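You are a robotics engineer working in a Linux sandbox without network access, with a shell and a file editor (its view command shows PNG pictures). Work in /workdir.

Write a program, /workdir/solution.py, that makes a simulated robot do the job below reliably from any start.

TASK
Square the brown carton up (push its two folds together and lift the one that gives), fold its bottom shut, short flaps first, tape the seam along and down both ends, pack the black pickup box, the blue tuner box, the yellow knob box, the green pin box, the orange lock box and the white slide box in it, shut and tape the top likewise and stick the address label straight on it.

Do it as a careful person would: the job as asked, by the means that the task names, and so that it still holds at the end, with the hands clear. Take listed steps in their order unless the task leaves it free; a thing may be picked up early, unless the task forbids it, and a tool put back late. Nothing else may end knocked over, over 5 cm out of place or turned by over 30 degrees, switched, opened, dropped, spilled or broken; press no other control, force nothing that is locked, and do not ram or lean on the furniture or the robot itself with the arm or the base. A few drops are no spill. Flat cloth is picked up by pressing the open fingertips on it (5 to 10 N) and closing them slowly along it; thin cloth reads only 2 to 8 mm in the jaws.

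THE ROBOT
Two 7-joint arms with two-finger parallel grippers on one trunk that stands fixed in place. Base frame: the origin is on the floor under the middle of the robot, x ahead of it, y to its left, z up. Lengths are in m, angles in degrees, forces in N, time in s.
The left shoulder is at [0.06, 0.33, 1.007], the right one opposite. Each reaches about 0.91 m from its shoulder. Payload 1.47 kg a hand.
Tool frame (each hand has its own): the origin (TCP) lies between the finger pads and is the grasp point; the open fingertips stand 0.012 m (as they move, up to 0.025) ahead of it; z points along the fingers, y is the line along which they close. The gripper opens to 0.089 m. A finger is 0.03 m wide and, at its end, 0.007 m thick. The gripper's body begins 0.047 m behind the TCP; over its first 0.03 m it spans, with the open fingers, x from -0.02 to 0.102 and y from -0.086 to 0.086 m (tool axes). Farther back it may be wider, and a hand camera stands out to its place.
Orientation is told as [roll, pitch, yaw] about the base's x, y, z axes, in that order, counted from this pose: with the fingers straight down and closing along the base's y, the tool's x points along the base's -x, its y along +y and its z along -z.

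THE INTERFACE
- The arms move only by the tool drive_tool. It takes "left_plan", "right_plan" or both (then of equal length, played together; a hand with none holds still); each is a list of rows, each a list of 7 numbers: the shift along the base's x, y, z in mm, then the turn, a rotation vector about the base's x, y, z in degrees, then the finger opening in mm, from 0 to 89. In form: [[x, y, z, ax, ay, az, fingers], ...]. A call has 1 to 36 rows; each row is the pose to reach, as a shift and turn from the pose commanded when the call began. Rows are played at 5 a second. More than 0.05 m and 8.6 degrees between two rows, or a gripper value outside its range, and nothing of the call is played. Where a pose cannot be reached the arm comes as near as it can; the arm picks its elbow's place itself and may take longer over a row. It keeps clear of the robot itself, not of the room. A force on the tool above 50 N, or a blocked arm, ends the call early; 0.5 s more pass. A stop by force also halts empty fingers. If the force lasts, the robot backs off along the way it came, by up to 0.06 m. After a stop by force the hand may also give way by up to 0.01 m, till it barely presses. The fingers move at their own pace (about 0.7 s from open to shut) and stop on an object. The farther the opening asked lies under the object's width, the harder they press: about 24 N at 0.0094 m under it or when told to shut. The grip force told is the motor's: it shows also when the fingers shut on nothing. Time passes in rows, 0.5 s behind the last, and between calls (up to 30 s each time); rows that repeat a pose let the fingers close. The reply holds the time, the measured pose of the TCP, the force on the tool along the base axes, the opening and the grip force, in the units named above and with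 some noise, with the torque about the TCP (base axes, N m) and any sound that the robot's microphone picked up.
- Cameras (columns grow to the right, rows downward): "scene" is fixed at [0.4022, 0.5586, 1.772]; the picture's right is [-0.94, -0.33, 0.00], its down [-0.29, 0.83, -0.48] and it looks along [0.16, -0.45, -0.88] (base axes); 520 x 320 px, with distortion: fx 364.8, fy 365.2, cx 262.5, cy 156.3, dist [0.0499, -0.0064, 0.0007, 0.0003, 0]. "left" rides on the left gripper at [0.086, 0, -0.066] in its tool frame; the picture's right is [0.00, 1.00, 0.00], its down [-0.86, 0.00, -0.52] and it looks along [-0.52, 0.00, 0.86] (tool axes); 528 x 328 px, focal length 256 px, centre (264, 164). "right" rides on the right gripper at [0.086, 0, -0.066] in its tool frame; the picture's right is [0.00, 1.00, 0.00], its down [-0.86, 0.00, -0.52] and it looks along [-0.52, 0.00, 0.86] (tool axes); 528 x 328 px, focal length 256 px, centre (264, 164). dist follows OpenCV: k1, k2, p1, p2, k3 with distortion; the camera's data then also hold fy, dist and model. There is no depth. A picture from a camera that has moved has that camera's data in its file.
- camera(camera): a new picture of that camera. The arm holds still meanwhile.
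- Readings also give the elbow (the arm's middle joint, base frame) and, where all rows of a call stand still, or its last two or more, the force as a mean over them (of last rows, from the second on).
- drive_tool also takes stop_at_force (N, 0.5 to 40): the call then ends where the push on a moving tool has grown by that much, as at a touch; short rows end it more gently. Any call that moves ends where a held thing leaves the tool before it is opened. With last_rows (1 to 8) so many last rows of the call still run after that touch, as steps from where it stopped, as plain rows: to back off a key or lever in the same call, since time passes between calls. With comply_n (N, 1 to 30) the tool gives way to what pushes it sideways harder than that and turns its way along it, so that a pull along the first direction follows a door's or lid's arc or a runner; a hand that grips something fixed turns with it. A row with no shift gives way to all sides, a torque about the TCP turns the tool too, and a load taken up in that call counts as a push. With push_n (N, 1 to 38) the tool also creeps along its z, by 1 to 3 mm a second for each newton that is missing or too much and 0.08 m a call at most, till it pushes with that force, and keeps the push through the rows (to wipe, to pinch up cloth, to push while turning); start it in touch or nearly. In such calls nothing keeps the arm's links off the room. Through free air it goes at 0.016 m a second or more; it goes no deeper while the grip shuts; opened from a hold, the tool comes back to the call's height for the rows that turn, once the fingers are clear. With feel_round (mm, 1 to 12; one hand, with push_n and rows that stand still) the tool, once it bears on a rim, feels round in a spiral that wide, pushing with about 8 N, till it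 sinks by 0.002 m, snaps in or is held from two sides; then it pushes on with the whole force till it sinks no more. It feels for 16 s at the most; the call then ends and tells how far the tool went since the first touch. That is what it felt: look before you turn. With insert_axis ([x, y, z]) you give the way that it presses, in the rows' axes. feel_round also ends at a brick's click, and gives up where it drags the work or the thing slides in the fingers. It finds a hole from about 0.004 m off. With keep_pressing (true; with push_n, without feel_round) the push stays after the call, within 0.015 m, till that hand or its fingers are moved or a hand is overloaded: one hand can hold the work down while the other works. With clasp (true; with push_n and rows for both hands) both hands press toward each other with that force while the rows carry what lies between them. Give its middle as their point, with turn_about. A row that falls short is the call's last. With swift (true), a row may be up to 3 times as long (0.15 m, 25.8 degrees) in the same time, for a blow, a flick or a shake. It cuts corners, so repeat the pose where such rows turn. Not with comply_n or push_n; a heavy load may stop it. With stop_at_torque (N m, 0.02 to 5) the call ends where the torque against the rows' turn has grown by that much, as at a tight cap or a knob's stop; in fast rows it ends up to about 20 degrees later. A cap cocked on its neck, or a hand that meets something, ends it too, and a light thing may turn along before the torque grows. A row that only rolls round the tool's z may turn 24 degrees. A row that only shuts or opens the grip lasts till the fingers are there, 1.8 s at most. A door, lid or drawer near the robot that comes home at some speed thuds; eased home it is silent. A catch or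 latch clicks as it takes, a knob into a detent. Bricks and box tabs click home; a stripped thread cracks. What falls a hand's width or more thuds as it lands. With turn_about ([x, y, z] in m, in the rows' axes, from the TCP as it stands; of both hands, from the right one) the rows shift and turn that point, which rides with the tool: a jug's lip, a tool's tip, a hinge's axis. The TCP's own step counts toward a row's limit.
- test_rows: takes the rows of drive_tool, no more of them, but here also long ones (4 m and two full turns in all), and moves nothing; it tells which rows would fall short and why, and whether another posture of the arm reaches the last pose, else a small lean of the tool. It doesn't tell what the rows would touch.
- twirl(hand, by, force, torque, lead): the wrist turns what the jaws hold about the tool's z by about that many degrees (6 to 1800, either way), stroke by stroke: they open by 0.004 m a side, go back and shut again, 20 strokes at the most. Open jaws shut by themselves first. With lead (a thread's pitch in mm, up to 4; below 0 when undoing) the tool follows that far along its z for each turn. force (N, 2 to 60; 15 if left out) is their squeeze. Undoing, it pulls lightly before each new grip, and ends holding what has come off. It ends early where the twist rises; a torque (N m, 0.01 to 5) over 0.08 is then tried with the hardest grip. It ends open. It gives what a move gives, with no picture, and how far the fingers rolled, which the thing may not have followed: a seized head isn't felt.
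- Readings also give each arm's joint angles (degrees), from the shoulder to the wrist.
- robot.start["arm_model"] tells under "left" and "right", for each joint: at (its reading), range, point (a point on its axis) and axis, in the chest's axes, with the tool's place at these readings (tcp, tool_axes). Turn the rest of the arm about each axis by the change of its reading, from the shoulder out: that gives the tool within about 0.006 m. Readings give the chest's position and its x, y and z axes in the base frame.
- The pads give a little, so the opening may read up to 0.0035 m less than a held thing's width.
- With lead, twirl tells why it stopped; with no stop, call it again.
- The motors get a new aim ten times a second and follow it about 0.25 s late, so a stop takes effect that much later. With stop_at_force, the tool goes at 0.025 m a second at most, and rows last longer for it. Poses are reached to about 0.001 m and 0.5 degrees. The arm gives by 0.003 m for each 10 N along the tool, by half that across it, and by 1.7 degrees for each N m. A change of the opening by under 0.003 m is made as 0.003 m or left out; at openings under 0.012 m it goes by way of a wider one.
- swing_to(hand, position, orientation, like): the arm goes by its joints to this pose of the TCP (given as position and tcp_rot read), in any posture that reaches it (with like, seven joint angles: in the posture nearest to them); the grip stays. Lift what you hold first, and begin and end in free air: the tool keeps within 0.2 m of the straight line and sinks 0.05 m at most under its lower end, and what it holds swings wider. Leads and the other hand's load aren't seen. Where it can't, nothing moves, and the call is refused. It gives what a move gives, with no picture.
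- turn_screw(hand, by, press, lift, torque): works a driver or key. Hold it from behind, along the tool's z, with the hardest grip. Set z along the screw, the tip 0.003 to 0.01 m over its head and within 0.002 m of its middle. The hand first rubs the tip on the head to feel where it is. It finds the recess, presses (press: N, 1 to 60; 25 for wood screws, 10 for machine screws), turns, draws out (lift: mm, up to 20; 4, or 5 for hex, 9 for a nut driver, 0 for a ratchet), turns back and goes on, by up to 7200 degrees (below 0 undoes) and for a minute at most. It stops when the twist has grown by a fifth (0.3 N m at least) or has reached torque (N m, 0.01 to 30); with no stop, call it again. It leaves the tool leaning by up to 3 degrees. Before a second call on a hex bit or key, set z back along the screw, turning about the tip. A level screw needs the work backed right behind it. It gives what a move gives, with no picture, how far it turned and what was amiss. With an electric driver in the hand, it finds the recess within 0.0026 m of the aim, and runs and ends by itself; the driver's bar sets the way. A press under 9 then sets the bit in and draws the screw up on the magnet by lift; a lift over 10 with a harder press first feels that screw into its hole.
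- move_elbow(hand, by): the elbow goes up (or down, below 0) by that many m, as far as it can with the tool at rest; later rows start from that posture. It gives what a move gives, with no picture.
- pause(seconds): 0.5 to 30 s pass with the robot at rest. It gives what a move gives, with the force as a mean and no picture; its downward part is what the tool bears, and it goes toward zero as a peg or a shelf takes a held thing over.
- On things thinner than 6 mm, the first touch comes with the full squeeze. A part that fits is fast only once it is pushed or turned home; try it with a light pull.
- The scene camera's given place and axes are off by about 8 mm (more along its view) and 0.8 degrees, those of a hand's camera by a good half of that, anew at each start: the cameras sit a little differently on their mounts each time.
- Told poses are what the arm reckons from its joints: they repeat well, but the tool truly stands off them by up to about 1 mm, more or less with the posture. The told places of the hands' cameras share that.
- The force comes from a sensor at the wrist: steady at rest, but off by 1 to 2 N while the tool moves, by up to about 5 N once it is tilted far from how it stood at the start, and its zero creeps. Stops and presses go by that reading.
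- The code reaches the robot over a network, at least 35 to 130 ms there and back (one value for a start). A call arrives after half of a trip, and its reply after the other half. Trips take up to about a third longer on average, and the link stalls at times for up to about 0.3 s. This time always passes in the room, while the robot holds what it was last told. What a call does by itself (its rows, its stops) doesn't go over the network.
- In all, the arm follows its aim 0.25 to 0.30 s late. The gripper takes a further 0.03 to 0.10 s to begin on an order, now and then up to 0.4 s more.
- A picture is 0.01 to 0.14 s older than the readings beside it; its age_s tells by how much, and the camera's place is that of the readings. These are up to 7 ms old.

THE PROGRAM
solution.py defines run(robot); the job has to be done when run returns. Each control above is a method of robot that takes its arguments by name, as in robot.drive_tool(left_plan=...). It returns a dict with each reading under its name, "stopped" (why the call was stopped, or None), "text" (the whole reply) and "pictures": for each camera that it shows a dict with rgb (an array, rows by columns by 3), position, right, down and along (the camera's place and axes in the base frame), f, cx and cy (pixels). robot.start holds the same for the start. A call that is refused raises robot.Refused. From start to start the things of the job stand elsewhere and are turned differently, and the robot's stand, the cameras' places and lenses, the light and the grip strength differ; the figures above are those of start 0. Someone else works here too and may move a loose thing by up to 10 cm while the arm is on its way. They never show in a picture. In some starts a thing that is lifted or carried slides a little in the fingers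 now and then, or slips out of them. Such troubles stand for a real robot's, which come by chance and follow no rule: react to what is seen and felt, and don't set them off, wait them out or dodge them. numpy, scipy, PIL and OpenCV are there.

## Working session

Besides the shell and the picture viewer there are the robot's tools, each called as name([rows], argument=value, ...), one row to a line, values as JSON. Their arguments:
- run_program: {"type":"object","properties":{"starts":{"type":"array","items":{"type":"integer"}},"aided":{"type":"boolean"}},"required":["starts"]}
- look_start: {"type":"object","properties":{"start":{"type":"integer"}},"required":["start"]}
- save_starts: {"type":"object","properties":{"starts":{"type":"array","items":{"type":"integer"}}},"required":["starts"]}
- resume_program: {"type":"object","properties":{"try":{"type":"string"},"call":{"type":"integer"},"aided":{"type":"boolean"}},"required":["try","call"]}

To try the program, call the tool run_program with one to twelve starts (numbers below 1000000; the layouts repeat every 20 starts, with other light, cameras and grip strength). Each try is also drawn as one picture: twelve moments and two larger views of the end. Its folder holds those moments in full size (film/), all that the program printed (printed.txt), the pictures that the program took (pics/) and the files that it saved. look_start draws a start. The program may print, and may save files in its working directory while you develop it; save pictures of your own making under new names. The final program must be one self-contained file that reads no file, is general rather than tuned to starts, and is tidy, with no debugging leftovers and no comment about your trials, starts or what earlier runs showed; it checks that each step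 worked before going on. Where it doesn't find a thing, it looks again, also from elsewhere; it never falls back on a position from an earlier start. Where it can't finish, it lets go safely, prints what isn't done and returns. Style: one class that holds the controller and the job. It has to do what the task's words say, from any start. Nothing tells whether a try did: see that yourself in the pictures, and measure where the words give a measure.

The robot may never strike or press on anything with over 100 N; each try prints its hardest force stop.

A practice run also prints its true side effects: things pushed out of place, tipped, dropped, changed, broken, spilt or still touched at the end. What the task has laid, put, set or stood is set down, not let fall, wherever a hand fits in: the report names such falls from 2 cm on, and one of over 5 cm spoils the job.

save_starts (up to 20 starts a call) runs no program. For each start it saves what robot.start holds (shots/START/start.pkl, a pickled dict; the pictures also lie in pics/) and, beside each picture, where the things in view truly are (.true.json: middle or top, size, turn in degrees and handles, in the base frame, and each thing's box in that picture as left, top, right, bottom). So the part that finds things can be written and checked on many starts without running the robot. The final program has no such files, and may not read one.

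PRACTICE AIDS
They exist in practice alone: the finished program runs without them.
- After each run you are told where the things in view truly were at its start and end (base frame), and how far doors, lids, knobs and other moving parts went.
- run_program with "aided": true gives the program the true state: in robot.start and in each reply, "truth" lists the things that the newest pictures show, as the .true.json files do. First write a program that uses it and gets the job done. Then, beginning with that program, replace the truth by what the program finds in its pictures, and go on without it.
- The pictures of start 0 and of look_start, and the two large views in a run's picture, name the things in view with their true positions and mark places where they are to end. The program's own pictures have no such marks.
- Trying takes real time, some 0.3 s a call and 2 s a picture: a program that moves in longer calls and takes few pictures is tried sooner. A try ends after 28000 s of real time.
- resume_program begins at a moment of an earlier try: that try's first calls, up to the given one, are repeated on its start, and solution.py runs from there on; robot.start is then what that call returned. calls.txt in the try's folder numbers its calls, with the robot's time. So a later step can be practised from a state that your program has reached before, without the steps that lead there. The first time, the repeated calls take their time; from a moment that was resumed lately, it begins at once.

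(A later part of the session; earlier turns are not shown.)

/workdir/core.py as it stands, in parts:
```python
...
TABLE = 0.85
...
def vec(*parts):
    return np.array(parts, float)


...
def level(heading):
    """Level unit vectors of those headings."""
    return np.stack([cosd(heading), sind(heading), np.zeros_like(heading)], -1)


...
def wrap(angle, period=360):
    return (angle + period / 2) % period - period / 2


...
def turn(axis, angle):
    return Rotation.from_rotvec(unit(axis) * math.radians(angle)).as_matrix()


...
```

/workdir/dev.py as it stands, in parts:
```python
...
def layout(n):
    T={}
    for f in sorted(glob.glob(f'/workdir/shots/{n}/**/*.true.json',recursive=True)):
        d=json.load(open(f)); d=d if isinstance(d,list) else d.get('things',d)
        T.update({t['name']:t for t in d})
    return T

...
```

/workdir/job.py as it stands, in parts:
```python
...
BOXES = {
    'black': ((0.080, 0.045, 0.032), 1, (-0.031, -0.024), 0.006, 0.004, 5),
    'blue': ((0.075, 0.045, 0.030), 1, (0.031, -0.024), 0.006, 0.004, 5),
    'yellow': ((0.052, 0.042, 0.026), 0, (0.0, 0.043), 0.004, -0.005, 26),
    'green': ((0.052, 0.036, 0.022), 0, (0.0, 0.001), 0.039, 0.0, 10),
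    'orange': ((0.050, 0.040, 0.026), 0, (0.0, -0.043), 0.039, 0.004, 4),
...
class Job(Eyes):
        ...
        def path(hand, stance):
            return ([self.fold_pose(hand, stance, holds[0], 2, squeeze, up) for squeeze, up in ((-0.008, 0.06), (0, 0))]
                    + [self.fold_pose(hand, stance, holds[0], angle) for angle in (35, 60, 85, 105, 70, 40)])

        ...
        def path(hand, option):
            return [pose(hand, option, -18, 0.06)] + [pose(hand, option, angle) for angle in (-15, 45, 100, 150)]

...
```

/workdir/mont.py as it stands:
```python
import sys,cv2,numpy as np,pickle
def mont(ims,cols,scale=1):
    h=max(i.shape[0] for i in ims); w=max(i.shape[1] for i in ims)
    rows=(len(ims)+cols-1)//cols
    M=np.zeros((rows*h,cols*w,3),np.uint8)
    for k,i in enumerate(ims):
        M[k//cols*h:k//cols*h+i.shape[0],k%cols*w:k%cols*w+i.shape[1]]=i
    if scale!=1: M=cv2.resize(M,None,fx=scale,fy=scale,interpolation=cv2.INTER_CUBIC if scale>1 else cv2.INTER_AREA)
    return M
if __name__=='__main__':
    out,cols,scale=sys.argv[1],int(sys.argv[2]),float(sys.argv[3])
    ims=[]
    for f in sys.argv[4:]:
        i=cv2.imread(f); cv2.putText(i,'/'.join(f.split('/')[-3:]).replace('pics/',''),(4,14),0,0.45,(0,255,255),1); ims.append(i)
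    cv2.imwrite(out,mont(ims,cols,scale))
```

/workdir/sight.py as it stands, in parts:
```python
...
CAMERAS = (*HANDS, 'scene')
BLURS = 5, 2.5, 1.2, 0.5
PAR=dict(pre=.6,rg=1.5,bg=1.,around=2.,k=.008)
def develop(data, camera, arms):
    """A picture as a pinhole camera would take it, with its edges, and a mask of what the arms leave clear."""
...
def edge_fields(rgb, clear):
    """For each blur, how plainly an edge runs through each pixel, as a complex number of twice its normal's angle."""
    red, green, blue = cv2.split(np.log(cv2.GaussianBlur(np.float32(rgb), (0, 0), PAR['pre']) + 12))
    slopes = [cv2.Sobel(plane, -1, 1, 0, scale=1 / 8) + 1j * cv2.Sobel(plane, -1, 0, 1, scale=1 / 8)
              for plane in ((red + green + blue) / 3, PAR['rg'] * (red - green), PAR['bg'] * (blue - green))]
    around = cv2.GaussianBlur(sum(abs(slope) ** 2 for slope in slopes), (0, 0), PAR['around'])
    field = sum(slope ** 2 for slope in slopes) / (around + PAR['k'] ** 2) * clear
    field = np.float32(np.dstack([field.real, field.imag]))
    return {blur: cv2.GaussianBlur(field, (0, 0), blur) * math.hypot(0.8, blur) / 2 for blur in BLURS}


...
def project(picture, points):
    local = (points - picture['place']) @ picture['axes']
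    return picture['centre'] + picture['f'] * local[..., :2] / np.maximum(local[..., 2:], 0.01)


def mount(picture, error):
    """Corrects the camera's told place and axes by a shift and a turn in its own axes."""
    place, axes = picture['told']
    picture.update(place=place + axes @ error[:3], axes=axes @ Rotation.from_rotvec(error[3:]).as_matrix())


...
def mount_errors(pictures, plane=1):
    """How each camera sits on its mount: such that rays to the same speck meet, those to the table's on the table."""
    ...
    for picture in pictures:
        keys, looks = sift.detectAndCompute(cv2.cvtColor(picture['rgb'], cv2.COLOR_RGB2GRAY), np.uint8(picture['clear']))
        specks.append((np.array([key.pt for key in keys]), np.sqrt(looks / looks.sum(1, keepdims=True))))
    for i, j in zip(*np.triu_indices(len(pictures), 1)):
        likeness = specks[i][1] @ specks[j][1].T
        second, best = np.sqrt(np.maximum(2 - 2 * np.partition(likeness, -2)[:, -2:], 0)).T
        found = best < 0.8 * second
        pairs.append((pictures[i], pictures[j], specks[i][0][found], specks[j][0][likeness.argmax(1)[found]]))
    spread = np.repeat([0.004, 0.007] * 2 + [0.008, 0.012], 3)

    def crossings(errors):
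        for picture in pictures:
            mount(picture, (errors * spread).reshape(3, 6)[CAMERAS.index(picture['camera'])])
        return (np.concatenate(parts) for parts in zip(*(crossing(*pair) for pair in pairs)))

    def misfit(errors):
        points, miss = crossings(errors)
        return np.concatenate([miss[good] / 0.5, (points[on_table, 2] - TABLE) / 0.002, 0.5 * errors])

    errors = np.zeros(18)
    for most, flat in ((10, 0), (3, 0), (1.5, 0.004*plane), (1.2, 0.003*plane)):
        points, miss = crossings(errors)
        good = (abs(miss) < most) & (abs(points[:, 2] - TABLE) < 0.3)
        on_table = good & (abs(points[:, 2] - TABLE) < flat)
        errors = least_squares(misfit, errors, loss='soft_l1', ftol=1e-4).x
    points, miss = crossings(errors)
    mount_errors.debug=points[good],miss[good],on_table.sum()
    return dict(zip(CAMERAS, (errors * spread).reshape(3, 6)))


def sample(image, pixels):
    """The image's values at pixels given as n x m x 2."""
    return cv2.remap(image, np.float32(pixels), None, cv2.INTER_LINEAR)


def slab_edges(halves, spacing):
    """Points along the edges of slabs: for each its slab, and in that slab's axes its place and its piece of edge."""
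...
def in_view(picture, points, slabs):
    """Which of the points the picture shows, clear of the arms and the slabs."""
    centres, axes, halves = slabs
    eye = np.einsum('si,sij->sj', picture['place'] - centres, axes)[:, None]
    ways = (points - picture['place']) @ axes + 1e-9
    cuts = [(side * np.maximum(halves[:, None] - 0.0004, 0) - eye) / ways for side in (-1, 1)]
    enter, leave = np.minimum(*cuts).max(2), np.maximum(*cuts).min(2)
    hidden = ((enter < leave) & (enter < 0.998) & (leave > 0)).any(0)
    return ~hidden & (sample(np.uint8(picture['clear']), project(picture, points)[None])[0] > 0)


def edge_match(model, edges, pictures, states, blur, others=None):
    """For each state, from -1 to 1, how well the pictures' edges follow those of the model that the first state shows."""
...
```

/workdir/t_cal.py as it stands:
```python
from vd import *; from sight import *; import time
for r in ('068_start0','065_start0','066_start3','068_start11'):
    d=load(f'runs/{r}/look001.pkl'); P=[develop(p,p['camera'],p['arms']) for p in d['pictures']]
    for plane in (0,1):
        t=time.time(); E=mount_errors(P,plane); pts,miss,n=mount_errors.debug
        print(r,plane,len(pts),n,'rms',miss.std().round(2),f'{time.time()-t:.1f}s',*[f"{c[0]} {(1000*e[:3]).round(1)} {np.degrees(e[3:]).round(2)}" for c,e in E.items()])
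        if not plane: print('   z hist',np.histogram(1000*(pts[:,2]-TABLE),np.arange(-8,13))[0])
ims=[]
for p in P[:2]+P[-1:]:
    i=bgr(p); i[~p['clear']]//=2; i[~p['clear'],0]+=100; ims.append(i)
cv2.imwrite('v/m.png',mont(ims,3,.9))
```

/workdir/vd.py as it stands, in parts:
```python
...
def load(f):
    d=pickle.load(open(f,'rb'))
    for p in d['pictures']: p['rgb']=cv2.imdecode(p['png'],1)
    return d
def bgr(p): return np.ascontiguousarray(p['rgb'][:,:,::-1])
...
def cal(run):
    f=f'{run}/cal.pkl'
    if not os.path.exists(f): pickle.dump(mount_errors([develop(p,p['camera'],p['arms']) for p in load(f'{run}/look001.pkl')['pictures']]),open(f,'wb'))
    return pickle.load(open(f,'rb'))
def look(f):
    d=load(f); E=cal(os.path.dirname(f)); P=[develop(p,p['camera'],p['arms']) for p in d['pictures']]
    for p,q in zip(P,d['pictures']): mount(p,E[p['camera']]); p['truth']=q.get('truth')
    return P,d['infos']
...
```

View /workdir/v/m.png

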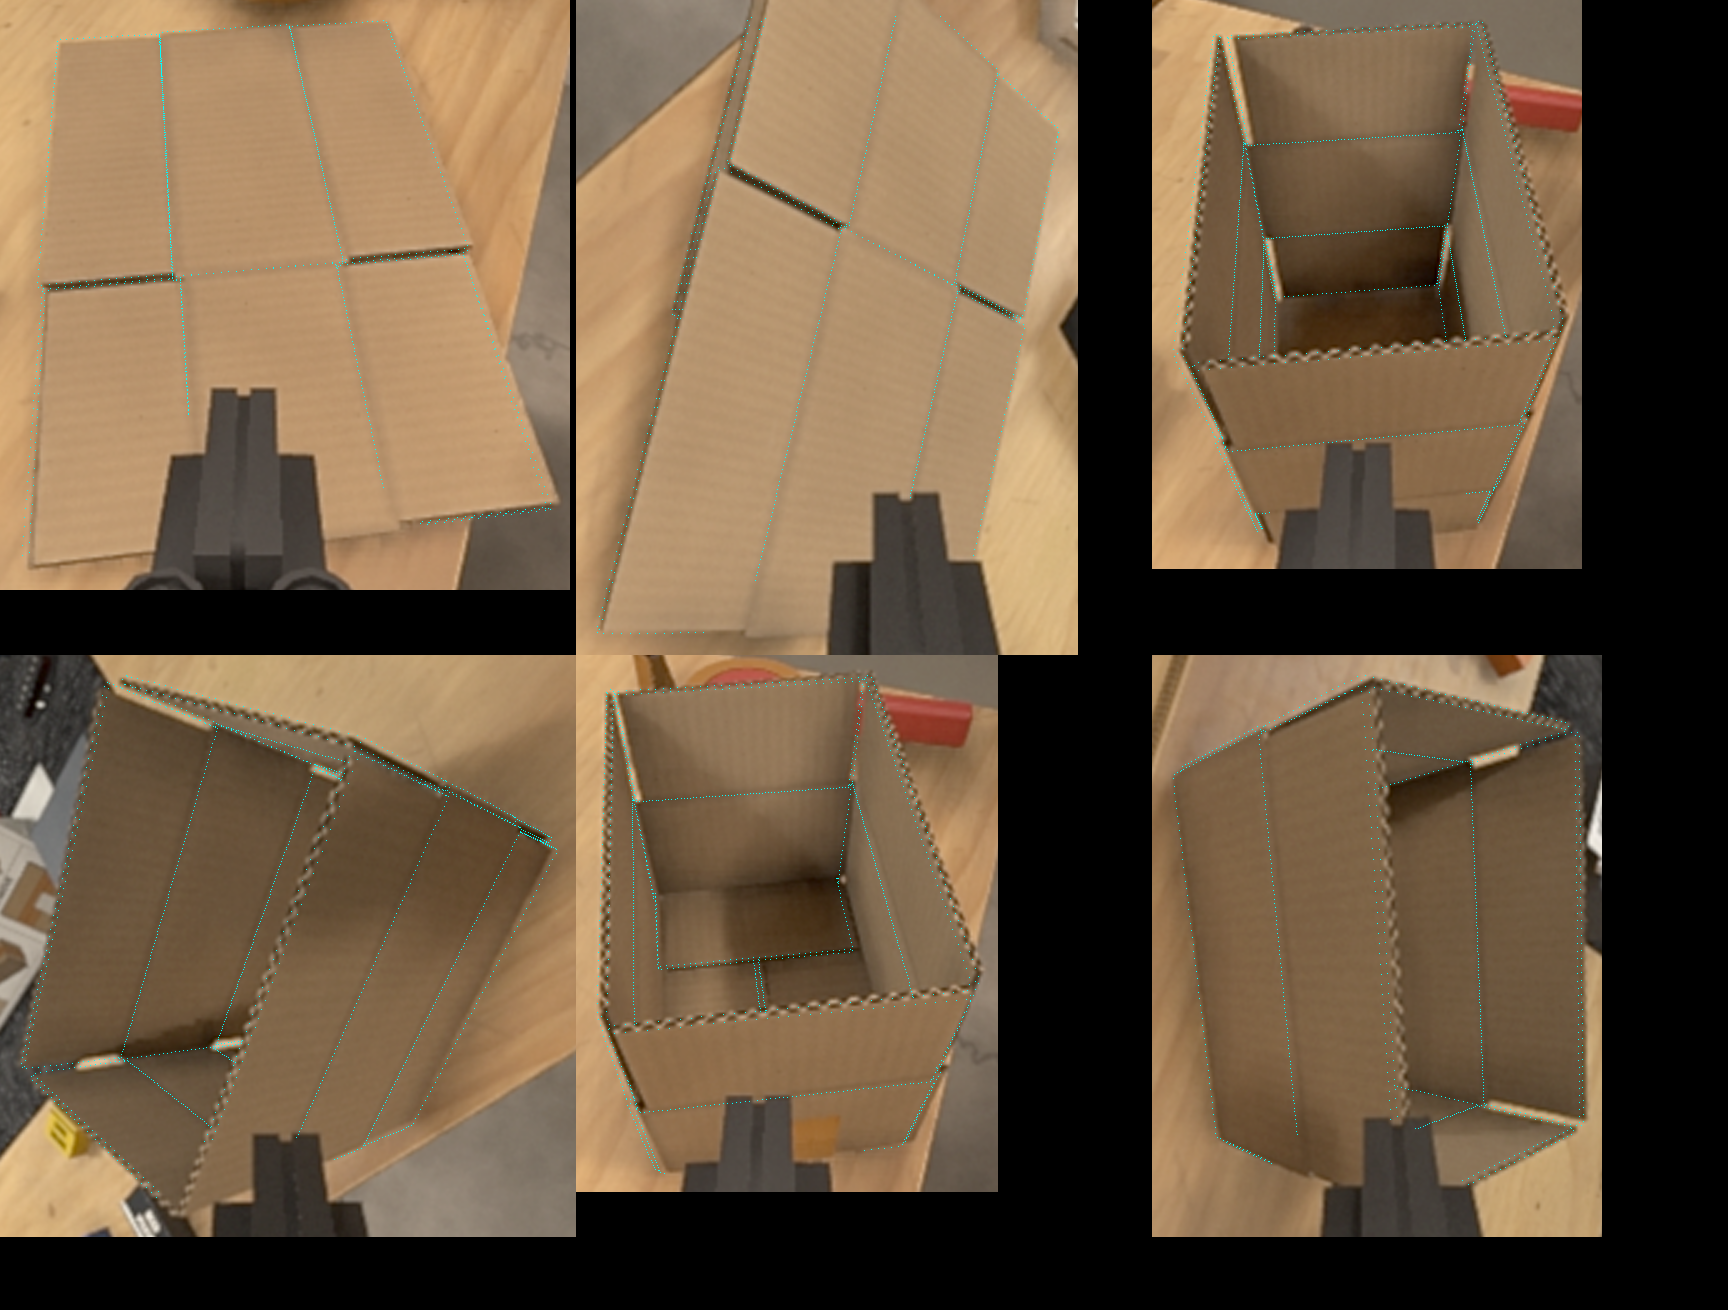

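```bash
cd /workdir && cat >> sight.py <<'E'


def fit(model, pictures, guess, spread, others=None, edges=None, leads=4, spacing=0.012):
    """The state within about spread of the guess whose edges match best, and how well.

    The first four numbers of a state are searched together, the rest one by one."""
    edges, random = edges or slab_edges(model(guess[None])[2], spacing), np.random.default_rng(0)
    body = np.arange(len(guess)) < 4

    def ranked(state, reach, count, blur):
        states = state + reach * np.vstack([0 * state, random.uniform(-1, 1, (count, len(state)))])
        match = edge_match(model, edges, pictures, states, blur, others)
        match -= PAR['prior'] * (((states - guess) / (spread + 1e-9)) ** 2).sum(1)
        return states[np.argsort(-match)], match.max()

    def refined(state, rounds):
        for blur, share, single in rounds:
            for reach in np.diag(spread)[4:][spread[4:] > 0]:
                state = ranked(state, single * reach, 30, blur)[0][0]
            states, match = ranked(state, share * spread * body, 200, blur)
            state = states[0]
        return match, state

    states, found = ranked(guess, spread * body, 1500, BLURS[0])[0], []
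    while len(found) < leads and len(states):
        found.append(refined(states[0], [(BLURS[0], 0.3, 1), (BLURS[1], 0.15, 1), (BLURS[2], 0.08, 0.3)]))
        states = states[(abs(states - states[0]) > 0.4 * spread + 1e-9).any(1)]
    state = max(found, key=lambda pair: pair[0])[1]
    return refined(state, [(BLURS[2], 0.06, 1), (BLURS[3], 0.03, 0.1), (BLURS[3], 0.012, 0.04)])
E
sed -i "s/k=.008)/k=.008,prior=.004)/" sight.py
cat > t_carton.py <<'E'
from vd import *; import time,sys,functools; from multiprocessing import Pool
np.set_printoptions(linewidth=200,suppress=True)
def cases(runs):
    out=[]
    for r in runs:
        for f in sorted(glob.glob(f'runs/{r}/look*.pkl')):
            if pickle.load(open(f,'rb'))['infos'][0]['kind']=='carton': out.append(f)
    return out
def one(a):
    f,par,n=a; PAR.update(par); P,I=look(f); i=I[0]; rng=np.random.default_rng(1); R=[]
    model=functools.partial(carton_slabs,i['lying'],i['taped']); flat=i['true'][3]<5
    spread=vec(.035,.035,10,0 if flat else 15,*[0 if i['lying'] else 30]*4)
    for k in range(n):
        g=i['true']+spread*rng.uniform(-.8,.8,8); t=time.time(); m,s=fit(model,P,g,spread); e=s-i['true']; e[:2]*=1000; R.append((m,e,time.time()-t))
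    return f,i['true'],R
if __name__=='__main__':
    F=cases(['068_start0','065_start3','068_start11']); par=eval('dict(%s)'%(sys.argv[1] if len(sys.argv)>1 else ''))
    for r in set(map(os.path.dirname,F)): cal(r)
    with Pool(2) as p:
        for f,t,R in p.map(one,[(f,par,3) for f in F],1):
            print(f[5:-4],t[3:].round().astype(int),f'{R[0][2]:.0f}s',*[f"| {m:.2f} {e[:3].round(1)} {e[3:].round().astype(int)}" for m,e,_ in R])
E
time OMP_NUM_THREADS=1 python t_carton.py
```

```text
068_start0/look002 [2 0 0 0 0] 1s | 0.42 [ 0.3 -0.6  0.7] [0 0 0 0 0] | 0.42 [ 0.3 -0.7  0.7] [0 0 0 0 0] | 0.42 [ 0.2 -0.7  0.7] [0 0 0 0 0]
068_start0/look003 [35  0  0  0  0] 1s | 0.43 [ 1.4 -0.4  0.4] [0 0 0 0 0] | 0.43 [ 1.3 -0.6  0.3] [0 0 0 0 0] | 0.43 [ 1.4 -0.4  0.4] [0 0 0 0 0]
068_start0/look004 [92  0  0  1 -1] 1s | 0.36 [ 0.2 -1.2  0.1] [ 1 -1  0 15 -1] | 0.36 [-0.1 -1.2  0.1] [ 1 -1  0 16 -2] | 0.36 [ 0.2 -1.3  0.3] [ 1 -1  0  0 -1]
068_start0/look005 [90 87 88  1 -1] 1s | 0.40 [-0.1  0.2  0.6] [-1 -2  0  0 -1] | 0.40 [ 0.3 -0.7  0.8] [ 0 -1  0  0 -1] | 0.40 [0.1 0.1 0.5] [-1 -2  0  0 -1]
068_start0/look006 [90 87 88 48 48] 2s | 0.43 [-0.2  0.   1.1] [-1 -3  0 -1  1] | 0.44 [ 0.9 -0.8  0.7] [ 1 -1  2 -1  1] | 0.43 [-0.1  0.1  0.9] [-1 -2  0 -1  0]
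068_start0/look011 [90 90 90 89 89] 1s | 0.35 [ 0.1 -0.   0.3] [ -1 -12  -9  -3 -17] | 0.40 [ 0.2 -0.9  0.5] [-2 -5  8 -3  0] | 0.38 [-0.2 -0.4  0.2] [-1 10 -9 -3  0]
068_start0/look012 [90  0  0  1  0] 1s | 0.39 [-0.8 -0.2  1.3] [0 0 0 0 0] | 0.40 [-1.9  1.2  0.7] [0 0 0 0 0] | 0.41 [-2.1  1.   0.6] [0 0 0 0 0]
068_start0/look013 [90  0  0  1  2] 1s | 0.34 [-0.4 -0.6 -0.1] [ 0  0 -2  7 -3] | 0.34 [-0.8 -0.8 -0.3] [ 0  0 -1  7 -4] | 0.34 [-0.7 -1.  -0.3] [ 0  0 -1  7 -3]
068_start0/look014 [ 90   0   0 -50 -43] 2s | 0.42 [-0.4  0.1 -0. ] [ 0  0 -2  3 -3] | 0.42 [-0.4 -0.1 -0. ] [ 1  0 -2  3 -3] | 0.42 [-0.  -0.2 -0. ] [ 0  0 -1  2 -3]
068_start0/look038 [ 90  88  88 -50 -42] 1s | 0.43 [-0.6 -1.   0.7] [-1  0 -1 -1 -1] | 0.44 [-0.5 -0.8  0.7] [-1  0 -1 -1  0] | 0.44 [-0.3 -0.7  0.7] [-1  0  0 -1  1]
068_start0/look039 [90 88 88 48 49] 1s | 0.43 [ 0.6 -0.9  0.5] [-1  1  1 -2  3] | 0.42 [ 0.1 -0.9  0.4] [  0 -25   2  -2   1] | 0.42 [ 0.3 -1.   0.5] [-1  1  1 -2  2]
065_start3/look002 [2 0 0 0 0] 1s | 0.37 [ 0.7 -0.5  0.2] [0 0 0 0 0] | 0.37 [-1.5 -1.2  0.4] [0 0 0 0 0] | 0.37 [-1.6 -1.1  0.4] [0 0 0 0 0]
065_start3/look003 [42  0  0  0  0] 1s | 0.39 [ 0.8  0.3 -0.1] [0 0 0 0 0] | 0.39 [ 0.9  0.3 -0.1] [0 0 0 0 0] | 0.39 [ 0.9  0.3 -0.1] [0 0 0 0 0]
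065_start3/look004 [93 -1  0  1 -1] 2s | 0.36 [-0.5  1.4 -0.1] [ 0  0 -3  0 -2] | 0.36 [-0.5  1.3 -0.2] [ 0  0 -3  0 -2] | 0.36 [-0.3  1.4 -0.1] [ 0  0 -3 -1 -2]
065_start3/look005 [89 82 93  1 -1] 1s | 0.41 [-0.6  1.4 -0. ] [ 0 -2  2  0 -3] | 0.42 [-0.3  1.7 -0.1] [ 0 -2  2  0 -2] | 0.41 [-0.5  1.5 -0.1] [ 0 -2  1  0 -3]
065_start3/look006 [89 87 93 47 48] 1s | 0.44 [-0.1  0.9  0.2] [ 1 -1  1  0  0] | 0.44 [-0.2  1.1  0.2] [ 1 -2  1 -1  0] | 0.44 [-0.5  1.5  0.1] [ 0 -3  0  0  0]
068_start11/look002 [2 0 0 0 0] 1s | 0.39 [-0.  -1.7 -0.1] [0 0 0 0 0] | 0.39 [ 0.1 -1.6 -0. ] [0 0 0 0 0] | 0.39 [-0.  -1.6 -0.1] [0 0 0 0 0]
068_start11/look003 [2 0 0 0 0] 1s | 0.43 [-0.2 -0.6  0.1] [0 0 0 0 0] | 0.43 [-0.2 -0.5  0.1] [0 0 0 0 0] | 0.43 [-0.1 -0.7  0.1] [0 0 0 0 0]
real	0m42.157s
user	1m10.651s
sys	0m2.517s
```

```bash
cd /workdir && cat >> sight.py <<'E'


WOOD = vec(170, 122, 74)


def wood_colour(pictures):
    """The colour of the bench in a camera's pictures, which tells its cast and the light."""
    grid = np.dstack(np.meshgrid(np.linspace(0.35, 0.8, 60), np.linspace(-0.65, 0.4, 120), TABLE))
    colours = np.vstack([np.float32(sample(picture['rgb'], pixels)[sample(np.uint8(picture['clear']), pixels) > 0])
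                         for picture in pictures for pixels in [project(picture, grid)]])
    red, green, blue = colours.T
    return np.median(colours[(red > 1.15 * green) & (red < 1.7 * green) & (green > 1.25 * blue) & (green < 2.3 * blue) & (red > 70)], 0)
E
python - <<'E'
from vd import *; from dev import layout,BOXNAMES
np.set_printoptions(linewidth=200,suppress=True)
S={k:[] for k in list(BOXNAMES)+['label','wood','carton','feeder']}; W=[]
for n in range(20):
    st=pickle.load(open(f'shots/{n}/start.pkl','rb')); T=layout(n)
    for c in CAMERAS:
        p=develop(st['pictures'][c],c,[]); w=wood_colour([p]); W.append(w)
        seen={t['name'] for f in glob.glob(f'shots/{n}/**/*{c}.true.json',recursive=True) for d in [json.load(open(f))] for t in (d if isinstance(d,list) else d['things'])} if (json:=__import__('json')) else 0
        hsv=cv2.cvtColor(np.float32(p['rgb']/w*WOOD/255),cv2.COLOR_RGB2HSV)
        for k,b in {**BOXNAMES,'label':'address label','carton':'brown carton'}.items():
            if b not in seen: continue
            t=T[b]; half=np.maximum(vec(*t['size'])/2-.008,0) if k!='carton' else vec(.08,.06,0); pts=vec(*t['centre'])+(np.random.uniform(-1,1,(200,3))*half)@turn(Z,t['yaw']).T
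            u=project(p,pts)
            if (u>5).all() and (u<[515,315]).all(): S[k].append(np.median(hsv[u[:,1].astype(int),u[:,0].astype(int)],0))
W=np.array(W); print(np.percentile(W,[0,10,50,90,100],0)); print(np.percentile(W[:,[0,2]]/W[:,1:2],[0,10,50,90,100],0).round(2))
for k,v in S.items():
    if v: print(k,len(v),*[np.percentile(np.array(v)[:,i],[5,15,50,85,95]).round(2 if i else 0) for i in range(3)])
P,I=look('runs/068_start0/look007.pkl'); print(I)
ims=[cv2.resize(bgr(p),None,fx=1.5,fy=1.5,interpolation=cv2.INTER_CUBIC) for k in (7,8,9,10) for p in look(f'runs/068_start0/look{k:03}.pkl')[0][:1]]
cv2.imwrite('v/m.png',mont(ims,2,1))
E
```

```text
[[120.   95.   60. ]
 [129.7 100.8  67. ]
 [151.  112.   77. ]
 [174.2 139.1  96.1]
 [193.  155.  113. ]]
[[1.18 0.62]
 [1.23 0.64]
 [1.28 0.67]
 [1.37 0.72]
 [1.4  0.73]]
black 55 [28. 29. 34. 37. 39.] [0.17 0.18 0.23 0.27 0.4 ] [0.16 0.2  0.36 0.85 1.03]
blue 50 [ 36. 213. 217. 221. 224.] [0.11 0.13 0.24 0.43 0.49] [0.33 0.44 0.54 0.67 0.79]
yellow 54 [33. 36. 39. 41. 41.] [0.3  0.43 0.72 0.86 0.88] [0.45 0.64 0.79 0.93 1.06]
green 53 [ 31.  55.  88. 104. 108.] [0.22 0.25 0.33 0.49 0.53] [0.15 0.29 0.55 0.7  0.75]
orange 54 [21. 22. 23. 26. 29.] [0.39 0.5  0.61 0.81 0.88] [0.13 0.45 0.84 0.98 1.01]
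white 55 [30. 31. 32. 36. 39.] [0.22 0.23 0.27 0.46 0.48] [0.49 0.53 0.8  0.97 1.07]
label 48 [26. 29. 35. 37. 38.] [0.17 0.19 0.22 0.32 0.39] [0.11 0.18 0.93 1.03 1.06]
carton 50 [29. 30. 30. 31. 31.] [0.53 0.54 0.55 0.56 0.56] [0.57 0.58 0.62 0.64 0.65]
[{'kind': 'gun', 'true': (array([ 0.598, -0.423,  0.879]), 10.0), 'guess': (array([ 0.598, -0.415,  0.879]), 12.0)}]
```

View /workdir/v/m.png

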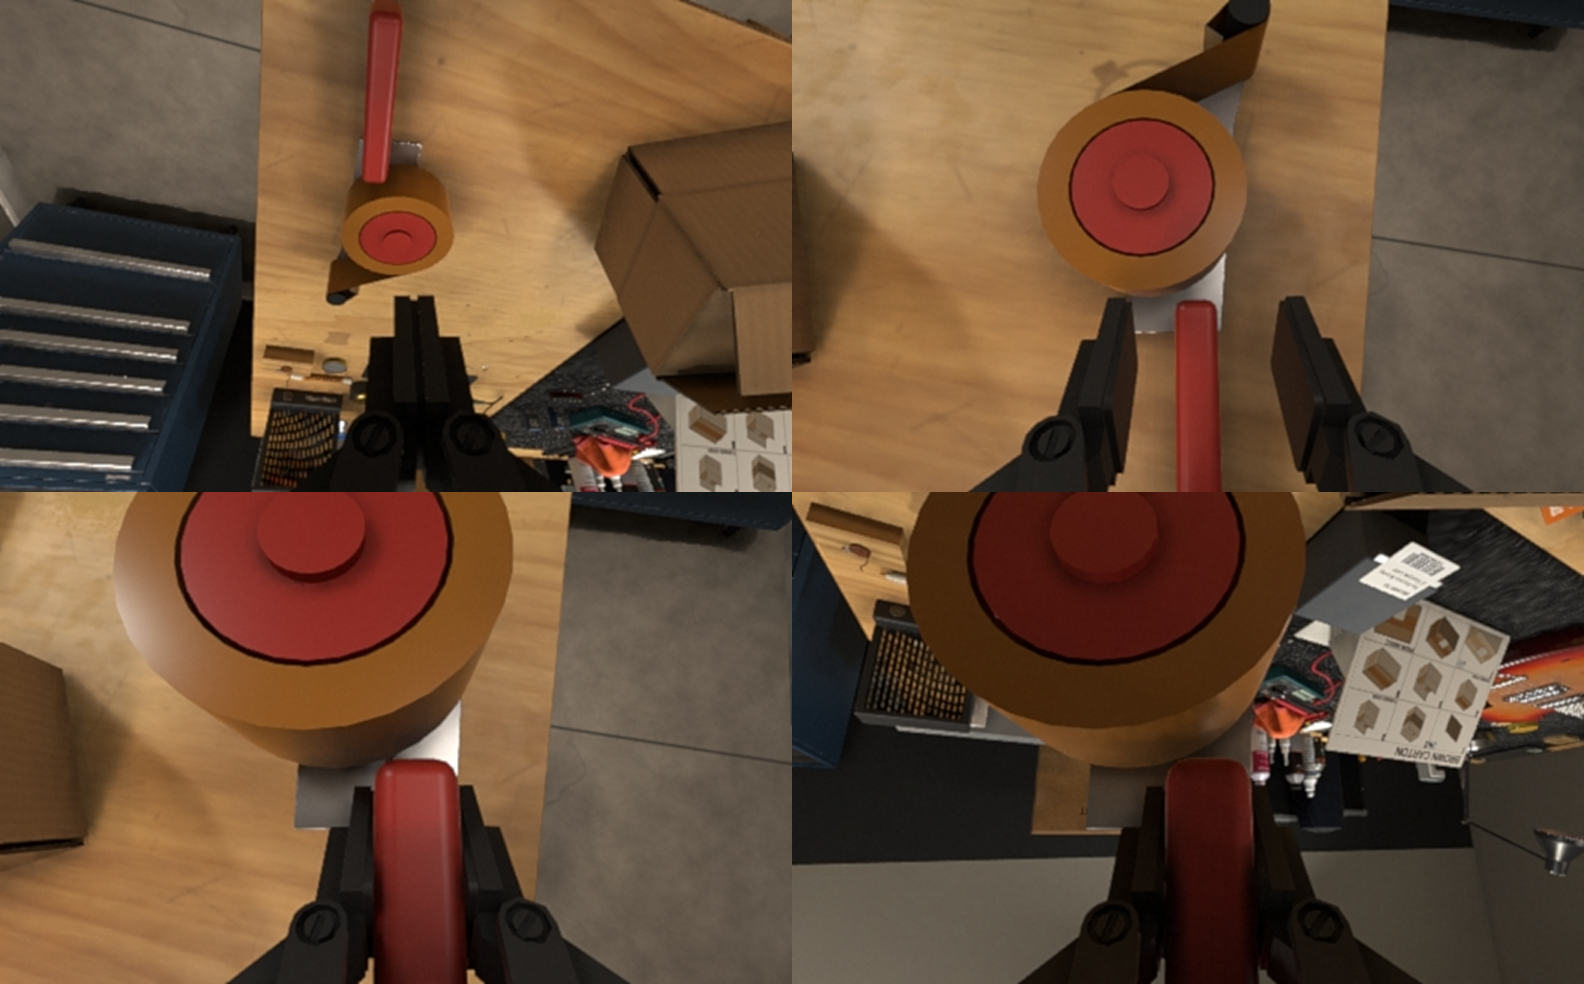

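```bash
cd /workdir && sed -i 's/^WOOD = .*/WOOD = vec(170, 135, 95)/' sight.py && cat >> sight.py <<'E'


# Lowest and highest hue, saturation and value, once the light's cast is taken out.
COLOURS = {'black': ((0, 0, 0), (360, 0.4, 0.33)), 'blue': ((195, 0.2, 0.1), (245, 1, 9)),
           'yellow': ((40, 0.42, 0.25), (60, 1, 9)), 'green': ((95, 0.18, 0.1), (175, 1, 9)),
           'orange': ((10, 0.5, 0.25), (27, 1, 9)), 'white': ((0, 0, 0.45), (360, 0.22, 9)),
           'red': ((-20, 0.35, 0.15), (10, 1, 9))}


def coloured(picture, colour):
    hsv = cv2.cvtColor(np.float32(cv2.GaussianBlur(picture['rgb'], (0, 0), 0.6) / picture['wood'] * WOOD / 255), cv2.COLOR_RGB2HSV)
    low, high = COLOURS[colour]
    hsv[..., 0] = (hsv[..., 0] - low[0]) % 360 + low[0]
    return np.float32(((hsv >= low) & (hsv <= high)).all(2))


def colour_spots(pictures, colour, outline, around, reach, others=None, count=3):
    """The likeliest places and headings of a level patch of that colour, within reach of a point at its height.

    outline tells for points in the patch's own axes how far outside they are."""
    step = 0.004
    grid = around + np.dstack(np.meshgrid(*(np.arange(-size, size, step) for size in reach), 0))
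    votes, views = 0, 0
    for picture in pictures:
        seen = in_view(picture, grid.reshape(-1, 3), others).reshape(grid.shape[:2])
        votes, views = votes + seen * sample(coloured(picture, colour), project(picture, grid)), views + seen
    share, headings, scores = np.float32(votes / (views + 0.3)), np.arange(0, 360, 10), []
    window = step * np.dstack(np.meshgrid(*[np.arange(-45, 46)] * 2, 0))
    for heading in headings:
        outside = outline(window @ turn(Z, heading))
        inner, ring = outside < 0, (outside > 0.004) & (outside < 0.018)
        scores.append(cv2.filter2D(share, -1, inner / inner.sum() - ring / ring.sum(), borderType=cv2.BORDER_CONSTANT))
    best, spots = np.max(scores, 0), []
    for _ in range(count):
        k = np.unravel_index(best.argmax(), best.shape)
        spots.append((best[k], vec(*grid[k][:2], headings[np.argmax([score[k] for score in scores])])))
        best[np.linalg.norm(grid - grid[k], axis=2) < 0.03] = -1
    return spots


def outside_rectangle(points, half, centre=(0, 0)):
    return (abs(points[..., :2] - centre[:2]) - half[:2]).max(-1)


def rigid_slabs(centres, halves, states):
    """Slabs of a level thing; a state holds its x, y, heading and z."""
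    axes = np.stack([level(states[:, 2]), level(states[:, 2] + 90), np.tile(Z, (len(states), 1))], -1)
    return states[:, None, [0, 1, 3]] + np.array(centres) @ axes.transpose(0, 2, 1), axes[:, None].repeat(len(halves), 1), np.array(halves)
E
python - <<'E'
s=open('sight.py').read()
s=s.replace('''    centres, axes, halves = slabs
    eye = np.einsum''','''    clear = sample(np.uint8(picture['clear']), project(picture, points)[None])[0] > 0 if len(points)<32000 else np.concatenate([in_view(picture,q,None) for q in np.array_split(points,8)])
    if slabs is None:
        return clear
    centres, axes, halves = slabs
    eye = np.einsum''').replace("    return ~hidden & (sample(np.uint8(picture['clear']), project(picture, points)[None])[0] > 0)","    return clear & ~hidden")
open('sight.py','w').write(s)
s=open('vd.py').read()
s=s.replace("""pickle.dump(mount_errors([develop(p,p['camera'],p['arms']) for p in load(f'{run}/look001.pkl')['pictures']]),open(f,'wb'))""","""
        P=[develop(p,p['camera'],p['arms']) for p in load(f'{run}/look001.pkl')['pictures']]; E=mount_errors(P)
        pickle.dump({c:(E[c],wood_colour([p for p in P if p['camera']==c])) for c in E},open(f,'wb'))""").replace("mount(p,E[p['camera']]);","mount(p,E[p['camera']][0]); p['wood']=E[p['camera']][1];")
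open('vd.py','w').write(s)
E
rm runs/*/cal.pkl; cat > t_box.py <<'E'
from vd import *; import functools,time
from job import BOXES
np.set_printoptions(linewidth=200,suppress=True)
for r in ('068_start0','065_start3','068_start11'):
    P,I=look(f'runs/{r}/look001.pkl')
    for i in I:
        if i['kind']=='box': name,half,true=i['name'],vec(*BOXES[i['name']][0])/2,i['true']; z=TABLE+half[2]
        elif i['kind']=='label': name,half,true='white',vec(.03,.038,.0002),(i['true'],0); z=.9312
        else: continue
        t=time.time(); out=[]
        for sc,s in colour_spots(P,name,lambda p:outside_rectangle(p,half),vec(.6,0,z+half[2]),(.35,.6)):
            m,s=fit(functools.partial(rigid_slabs,[0*Z],[half]),P,np.r_[s,z],vec(.012,.012,20,0),leads=2,spacing=.006)
            out.append(f"{sc:.2f} {m:.2f} {(1000*(s[:2]-true[0][:2])).round(1)} {wrap(s[2]-true[1],180):.1f}")
        print(r,i['kind'],name,f'{time.time()-t:.1f}s',' | '.join(out))
E
OMP_NUM_THREADS=1 python t_box.py
```

```text
068_start0 label white 1.2s 0.93 0.66 [-2.2  0.6] 0.6 | 0.44 0.30 [ -1.8 -12.5] 1.9 | 0.42 0.15 [105.5 166.5] -29.2
068_start0 box black 0.8s 0.53 0.10 [ 452.5 -213.7] 83.7 | 0.45 0.42 [-3.7 -3.5] 1.3 | 0.43 0.04 [ 474.1 -819.2] 67.9
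068_start0 box blue 0.8s 0.69 0.50 [-4.2 -2.5] 0.0 | 0.31 0.10 [-42.2  -7.6] -75.2 | 0.30 0.06 [ 477.  -965.7] 89.9
068_start0 box yellow 0.6s 0.49 0.52 [-4.5 -0.5] 0.5 | 0.17 0.27 [-18.3  -7.6] 1.5 | 0.16 0.23 [3.5 3.8] 0.8
068_start0 box green 0.8s 0.45 0.48 [-3.3  0. ] 0.8 | 0.20 0.19 [-17.1   3.8] 4.6 | 0.13 0.20 [ 6.  -2.1] 0.5
068_start0 box orange 0.5s 0.51 0.05 [192.6 414.1] -77.0 | 0.45 0.03 [309.3 428.2] -54.3 | 0.42 0.06 [167.9 426.9] -78.8
068_start0 box white 0.8s 0.91 0.64 [-2. -1.] 0.9 | 0.54 0.03 [276.9 172.1] 60.9 | 0.49 0.05 [291.5 120.1] -4.6
065_start3 label white 0.8s 0.76 0.57 [-2.6  1. ] 0.3 | 0.41 0.17 [126.9  99.3] 78.0 | 0.41 0.11 [110.1 169.2] -35.0
065_start3 box black 0.8s 0.45 0.08 [218.7 357.2] -59.0 | 0.41 0.15 [238.7 316.2] -64.0 | 0.37 0.07 [ 235.2 -127.6] 24.4
065_start3 box blue 0.8s 0.49 0.52 [-2.7  0.6] 0.4 | 0.29 0.28 [-1.6 10.3] -0.7 | 0.28 0.20 [ -5.6 -20. ] -5.3
065_start3 box yellow 0.7s 0.51 0.48 [-2.1  0.8] -0.1 | 0.17 0.20 [-4.   9.2] -0.4 | 0.17 0.20 [ 0.2 -9. ] -2.6
065_start3 box green 0.6s 0.33 0.40 [-2.7  1.7] 1.3 | 0.17 0.19 [-17.5   1.7] 4.9 | 0.12 0.15 [4.2 9.8] -89.1
065_start3 box orange 0.4s 0.56 0.03 [210.1 443.9] 72.4 | 0.42 0.02 [179.1 461.1] 59.7 | 0.40 0.08 [ 71.6 466.5] 51.9
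065_start3 box white 0.6s 0.90 0.56 [-1.9  0.8] -0.3 | 0.56 0.10 [344.   57.4] -2.2 | 0.56 0.11 [333.7 178.7] -1.2
068_start11 label white 0.9s 0.87 0.68 [-2.3 -0.5] 0.1 | 0.43 0.38 [ -2.2 -13.5] -1.0 | 0.43 0.15 [148.8 194.8] 88.1
068_start11 box black 0.5s 0.62 0.14 [186.1 592.9] -38.4 | 0.61 0.11 [200.8 622.9] 15.8 | 0.50 0.13 [180.5 577.7] -43.9
068_start11 box blue 0.9s 0.65 0.54 [-0.2 -1.4] -0.1 | 0.35 0.10 [-10.4 -23.5] 74.9 | 0.26 0.01 [10.1 14.3] -48.9
068_start11 box yellow 0.9s 0.58 0.47 [-1.  -1.5] 0.4 | 0.25 0.18 [-3.3 10.7] 4.6 | 0.17 0.15 [ -3.9 -11.3] -9.4
068_start11 box green 0.6s 0.48 0.52 [-0.4 -1.5] 0.0 | 0.21 0.19 [-12.    3.9] 4.6 | 0.15 0.21 [ 7.6 -4.9] 2.4
068_start11 box orange 0.5s 0.44 0.08 [217.  434.5] -5.3 | 0.41 0.10 [ 99.4 303.7] 66.3 | 0.41 0.05 [141.8 316.9] 75.9
068_start11 box white 0.9s 0.90 0.53 [-1.5 -0.1] 0.2 | 0.52 0.07 [162.2  24.4] 53.8 | 0.52 0.03 [176.4  80. ] -22.0
```

```bash
cd /workdir && python - <<'E'
s=open('sight.py').read()
s=s.replace("""           'red': ((-20, 0.35, 0.15), (10, 1, 9))}""","""           'red': ((-20, 0.35, 0.15), (10, 1, 9)), 'wood': ((24, 0.25, 0.2), (42, 0.65, 9))}""")
s=s.replace("def colour_spots(pictures, colour, outline,","def colour_spots(pictures, colour, ground, outline,")
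s=s.replace("""        votes, views = votes + seen * sample(coloured(picture, colour), project(picture, grid)), views + seen
    share, headings, scores = np.float32(votes / (views + 0.3)), np.arange(0, 360, 10), []
""","""        votes = votes + seen * np.array([sample(coloured(picture, name), project(picture, grid)) for name in (colour, ground)])
        views = views + seen
    (patch, around), headings, scores = np.float32(votes / (views + 0.3)), np.arange(0, 360, 10), []
""")
s=s.replace("""        inner, ring = outside < 0, (outside > 0.004) & (outside < 0.018)
        scores.append(cv2.filter2D(share, -1, inner / inner.sum() - ring / ring.sum(), borderType=cv2.BORDER_CONSTANT))
""","""        inner, ring = (part / part.sum() for part in (outside < 0, (outside > 0.004) & (outside < 0.024)))
        own, beside = (cv2.filter2D(share, -1, kernel, borderType=cv2.BORDER_CONSTANT) for share, kernel in ((patch, inner - ring), (around, ring)))
        scores.append(own * (0.3 + beside))
""")
s=s.replace("outline, around, reach,","outline, middle, reach,").replace("grid = around + np","grid = middle + np")
s=s.replace("""    spread = np.repeat""","""    wooden = np.concatenate([sample(cv2.blur(coloured(a, 'wood'), (11, 11)), np.vstack([pixels, (0, 0)])[None])[0, :-1] > 0.9 for a, _, pixels, _ in pairs])
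    spread = np.repeat""")
s=s.replace("on_table = good & (abs","on_table = good & wooden & (abs").replace("(1.5, 0.004*plane), (1.2, 0.003*plane)","(1.5, 0.005*plane), (1.2, 0.004*plane)")
s=s.replace("mount_errors.debug=points[good],miss[good],on_table.sum()","mount_errors.debug=points[good&wooden],miss[good],on_table.sum()")
open('sight.py','w').write(s)
s=open('vd.py').read()
s=s.replace("""['pictures']]; E=mount_errors(P)""","""['pictures']]
        for p in P: p['wood']=wood_colour([q for q in P if q['camera']==p['camera']])
        E=mount_errors(P)""")
open('vd.py','w').write(s)
s=open('t_cal.py').read()
s=s.replace("    for plane in","    for p in P: p['wood']=wood_colour([q for q in P if q['camera']==p['camera']])\n    for plane in").replace("'065_start0',","")
open('t_cal.py','w').write(s)
s=open('t_box.py').read()
s=s.replace("colour_spots(P,name,","colour_spots(P,name,'black' if i['kind']=='label' else 'wood',").replace("vec(.012,.012,20,0)","vec(.012,.012,20,.004)").replace("(s[:2]-true[0][:2])","(s[[0,1,3]]-np.r_[true[0][:2],z])").replace("(.35,.6)):","(.35,.6),count=2):")
open('t_box.py','w').write(s)
E
rm runs/*/cal.pkl; export OMP_NUM_THREADS=1; python t_cal.py; python t_box.py
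```

```text
068_start0 0 1936 0 rms 0.35 3.9s l [ 2.6  1.2 -9.9] [ 0.07  0.36 -0.87] r [-5.6  2.  -4.1] [0.56 0.19 0.15] s [  1.6  -3.7 -14.2] [-0.05 -0.32 -0.7 ]
   z hist [ 19  23  29  35  69  87  93 136 181 211 185 113  82  50  39  33  36  47
  53  49]
068_start0 1 1935 1109 rms 0.35 4.0s l [ 2.6  0.6 -7.9] [ 0.02  0.37 -0.86] r [-5.6  1.4 -2.5] [0.5  0.17 0.13] s [ 0.8 -4.4 -8.9] [-0.08 -0.27 -0.75]
066_start3 0 959 0 rms 0.38 3.8s l [-1.4  0.9  1. ] [-0.21 -0.48 -0.06] r [ -1.   -3.5 -11.4] [-0.2   0.63 -0.38] s [ 2.8 -3.   2.1] [-0.13 -0.14  0.06]
   z hist [18 21 41 59 57 68 69 65 59 31 31 28 30 17 27 22 27 26 33 30]
066_start3 1 958 429 rms 0.38 3.4s l [-1.7  1.1 -0.4] [-0.2  -0.46 -0.05] r [ -0.3  -3.4 -12.9] [-0.2   0.59 -0.39] s [ 3.9 -3.8  1. ] [-0.16 -0.22  0.11]
068_start11 0 1136 0 rms 0.35 4.3s l [ 4.1  3.9 12.6] [ 0.19  0.19 -0.16] r [-1.2  2.4  4.5] [-0.13 -0.34 -0.21] s [ -2.7   7.7 -15.9] [-0.16 -1.07 -0.79]
   z hist [ 16  22  37  48  69  89 105 133 109  57  62  34  36  33  14   9  17  13
  31  21]
068_start11 1 1138 674 rms 0.36 4.6s l [ 4.1  4.  11.7] [ 0.19  0.19 -0.14] r [-1.1  2.7  3.8] [-0.12 -0.36 -0.2 ] s [ -6.4   7.5 -17.1] [-0.15 -0.89 -0.82]
068_start0 label white 1.2s 0.78 0.66 [-2.1  0.6 -0. ] 0.4 | 0.32 0.33 [-3.1 14.7  0.5] 0.9
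068_start0 box black 0.9s 0.54 0.44 [-3.7 -2.7 -0.6] -0.3 | 0.31 0.12 [ 213.7 -227.2   -5.3] 80.7
068_start0 box blue 0.8s 0.81 0.53 [-3.7 -1.  -1.9] 0.5 | 0.32 0.09 [-41.9  -7.7  -0.3] -75.2
068_start0 box yellow 0.7s 0.54 0.53 [-3.5 -0.  -1.9] 0.3 | 0.20 0.24 [-11.3  -4.3   4.4] 1.7
068_start0 box green 0.7s 0.54 0.49 [-2.4  0.6 -2.1] 1.1 | 0.22 0.24 [-13.1   2.7   0.2] 4.4
068_start0 box orange 0.9s 0.43 0.50 [-2.6 -0.5 -0.8] -0.7 | 0.26 0.15 [ -8.4 -15.   -1.4] -12.3
068_start0 box white 0.8s 1.12 0.65 [-1.8 -0.9 -1. ] 0.9 | 0.49 0.24 [ 68.8 105.4  -4.2] -54.2
065_start3 label white 0.9s 0.56 0.58 [-1.6  2.  -0.3] -0.0 | 0.28 0.31 [-2.2 14.5  0.1] 1.1
065_start3 box black 0.7s 0.37 0.47 [-1.1  1.9 -1.8] -0.7 | 0.30 0.07 [228.2 364.7   1.4] -43.2
065_start3 box blue 0.7s 0.56 0.55 [-2.1  1.2 -1. ] 0.3 | 0.29 0.27 [ 0.6 10.1 -4.1] -1.5
065_start3 box yellow 0.7s 0.64 0.51 [-0.9  1.5 -2.1] -0.1 | 0.20 0.19 [-2.5  9.3 -2.9] 1.9
065_start3 box green 0.6s 0.37 0.45 [-1.5  2.7 -1.5] 1.0 | 0.19 0.20 [-16.8   0.8   2. ] 6.2
065_start3 box orange 0.7s 0.35 0.45 [-1.1  1.5 -0.3] 1.3 | 0.28 0.09 [-103.4 -559.7    3.3] 74.1
065_start3 box white 0.7s 1.12 0.59 [-1.2  0.7 -1.4] -0.4 | 0.53 0.35 [-87.5  48.8  -1.9] 77.0
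068_start11 label white 0.8s 0.72 0.73 [-0.8 -0.9 -0.2] 0.3 | 0.34 0.34 [-2.7 14.2  1.5] 1.5
068_start11 box black 0.6s 0.41 0.14 [189.9 598.8  -1.7] -39.4 | 0.35 0.12 [203.7 633.6   3.4] 8.0
068_start11 box blue 1.0s 0.78 0.59 [-0.2 -0.9 -1.1] 0.2 | 0.35 0.06 [-50.4 -20.4  -2.5] 49.3
068_start11 box yellow 1.0s 0.72 0.54 [-0.1 -0.8 -2. ] 0.7 | 0.28 0.18 [-4.5 10.7  2.7] 5.1
068_start11 box green 0.8s 0.58 0.54 [-0.3 -0.7 -0.5] 0.3 | 0.22 0.19 [-10.9   2.9   1.7] 5.5
068_start11 box orange 0.8s 0.47 0.54 [ 0.   0.2 -1.4] 0.1 | 0.28 0.16 [-18.   -3.8  -0.2] 89.4
068_start11 box white 1.0s 0.89 0.58 [-0.8 -0.3 -0.3] 0.0 | 0.51 0.32 [-145.5  -96.4    0.9] 16.5
```

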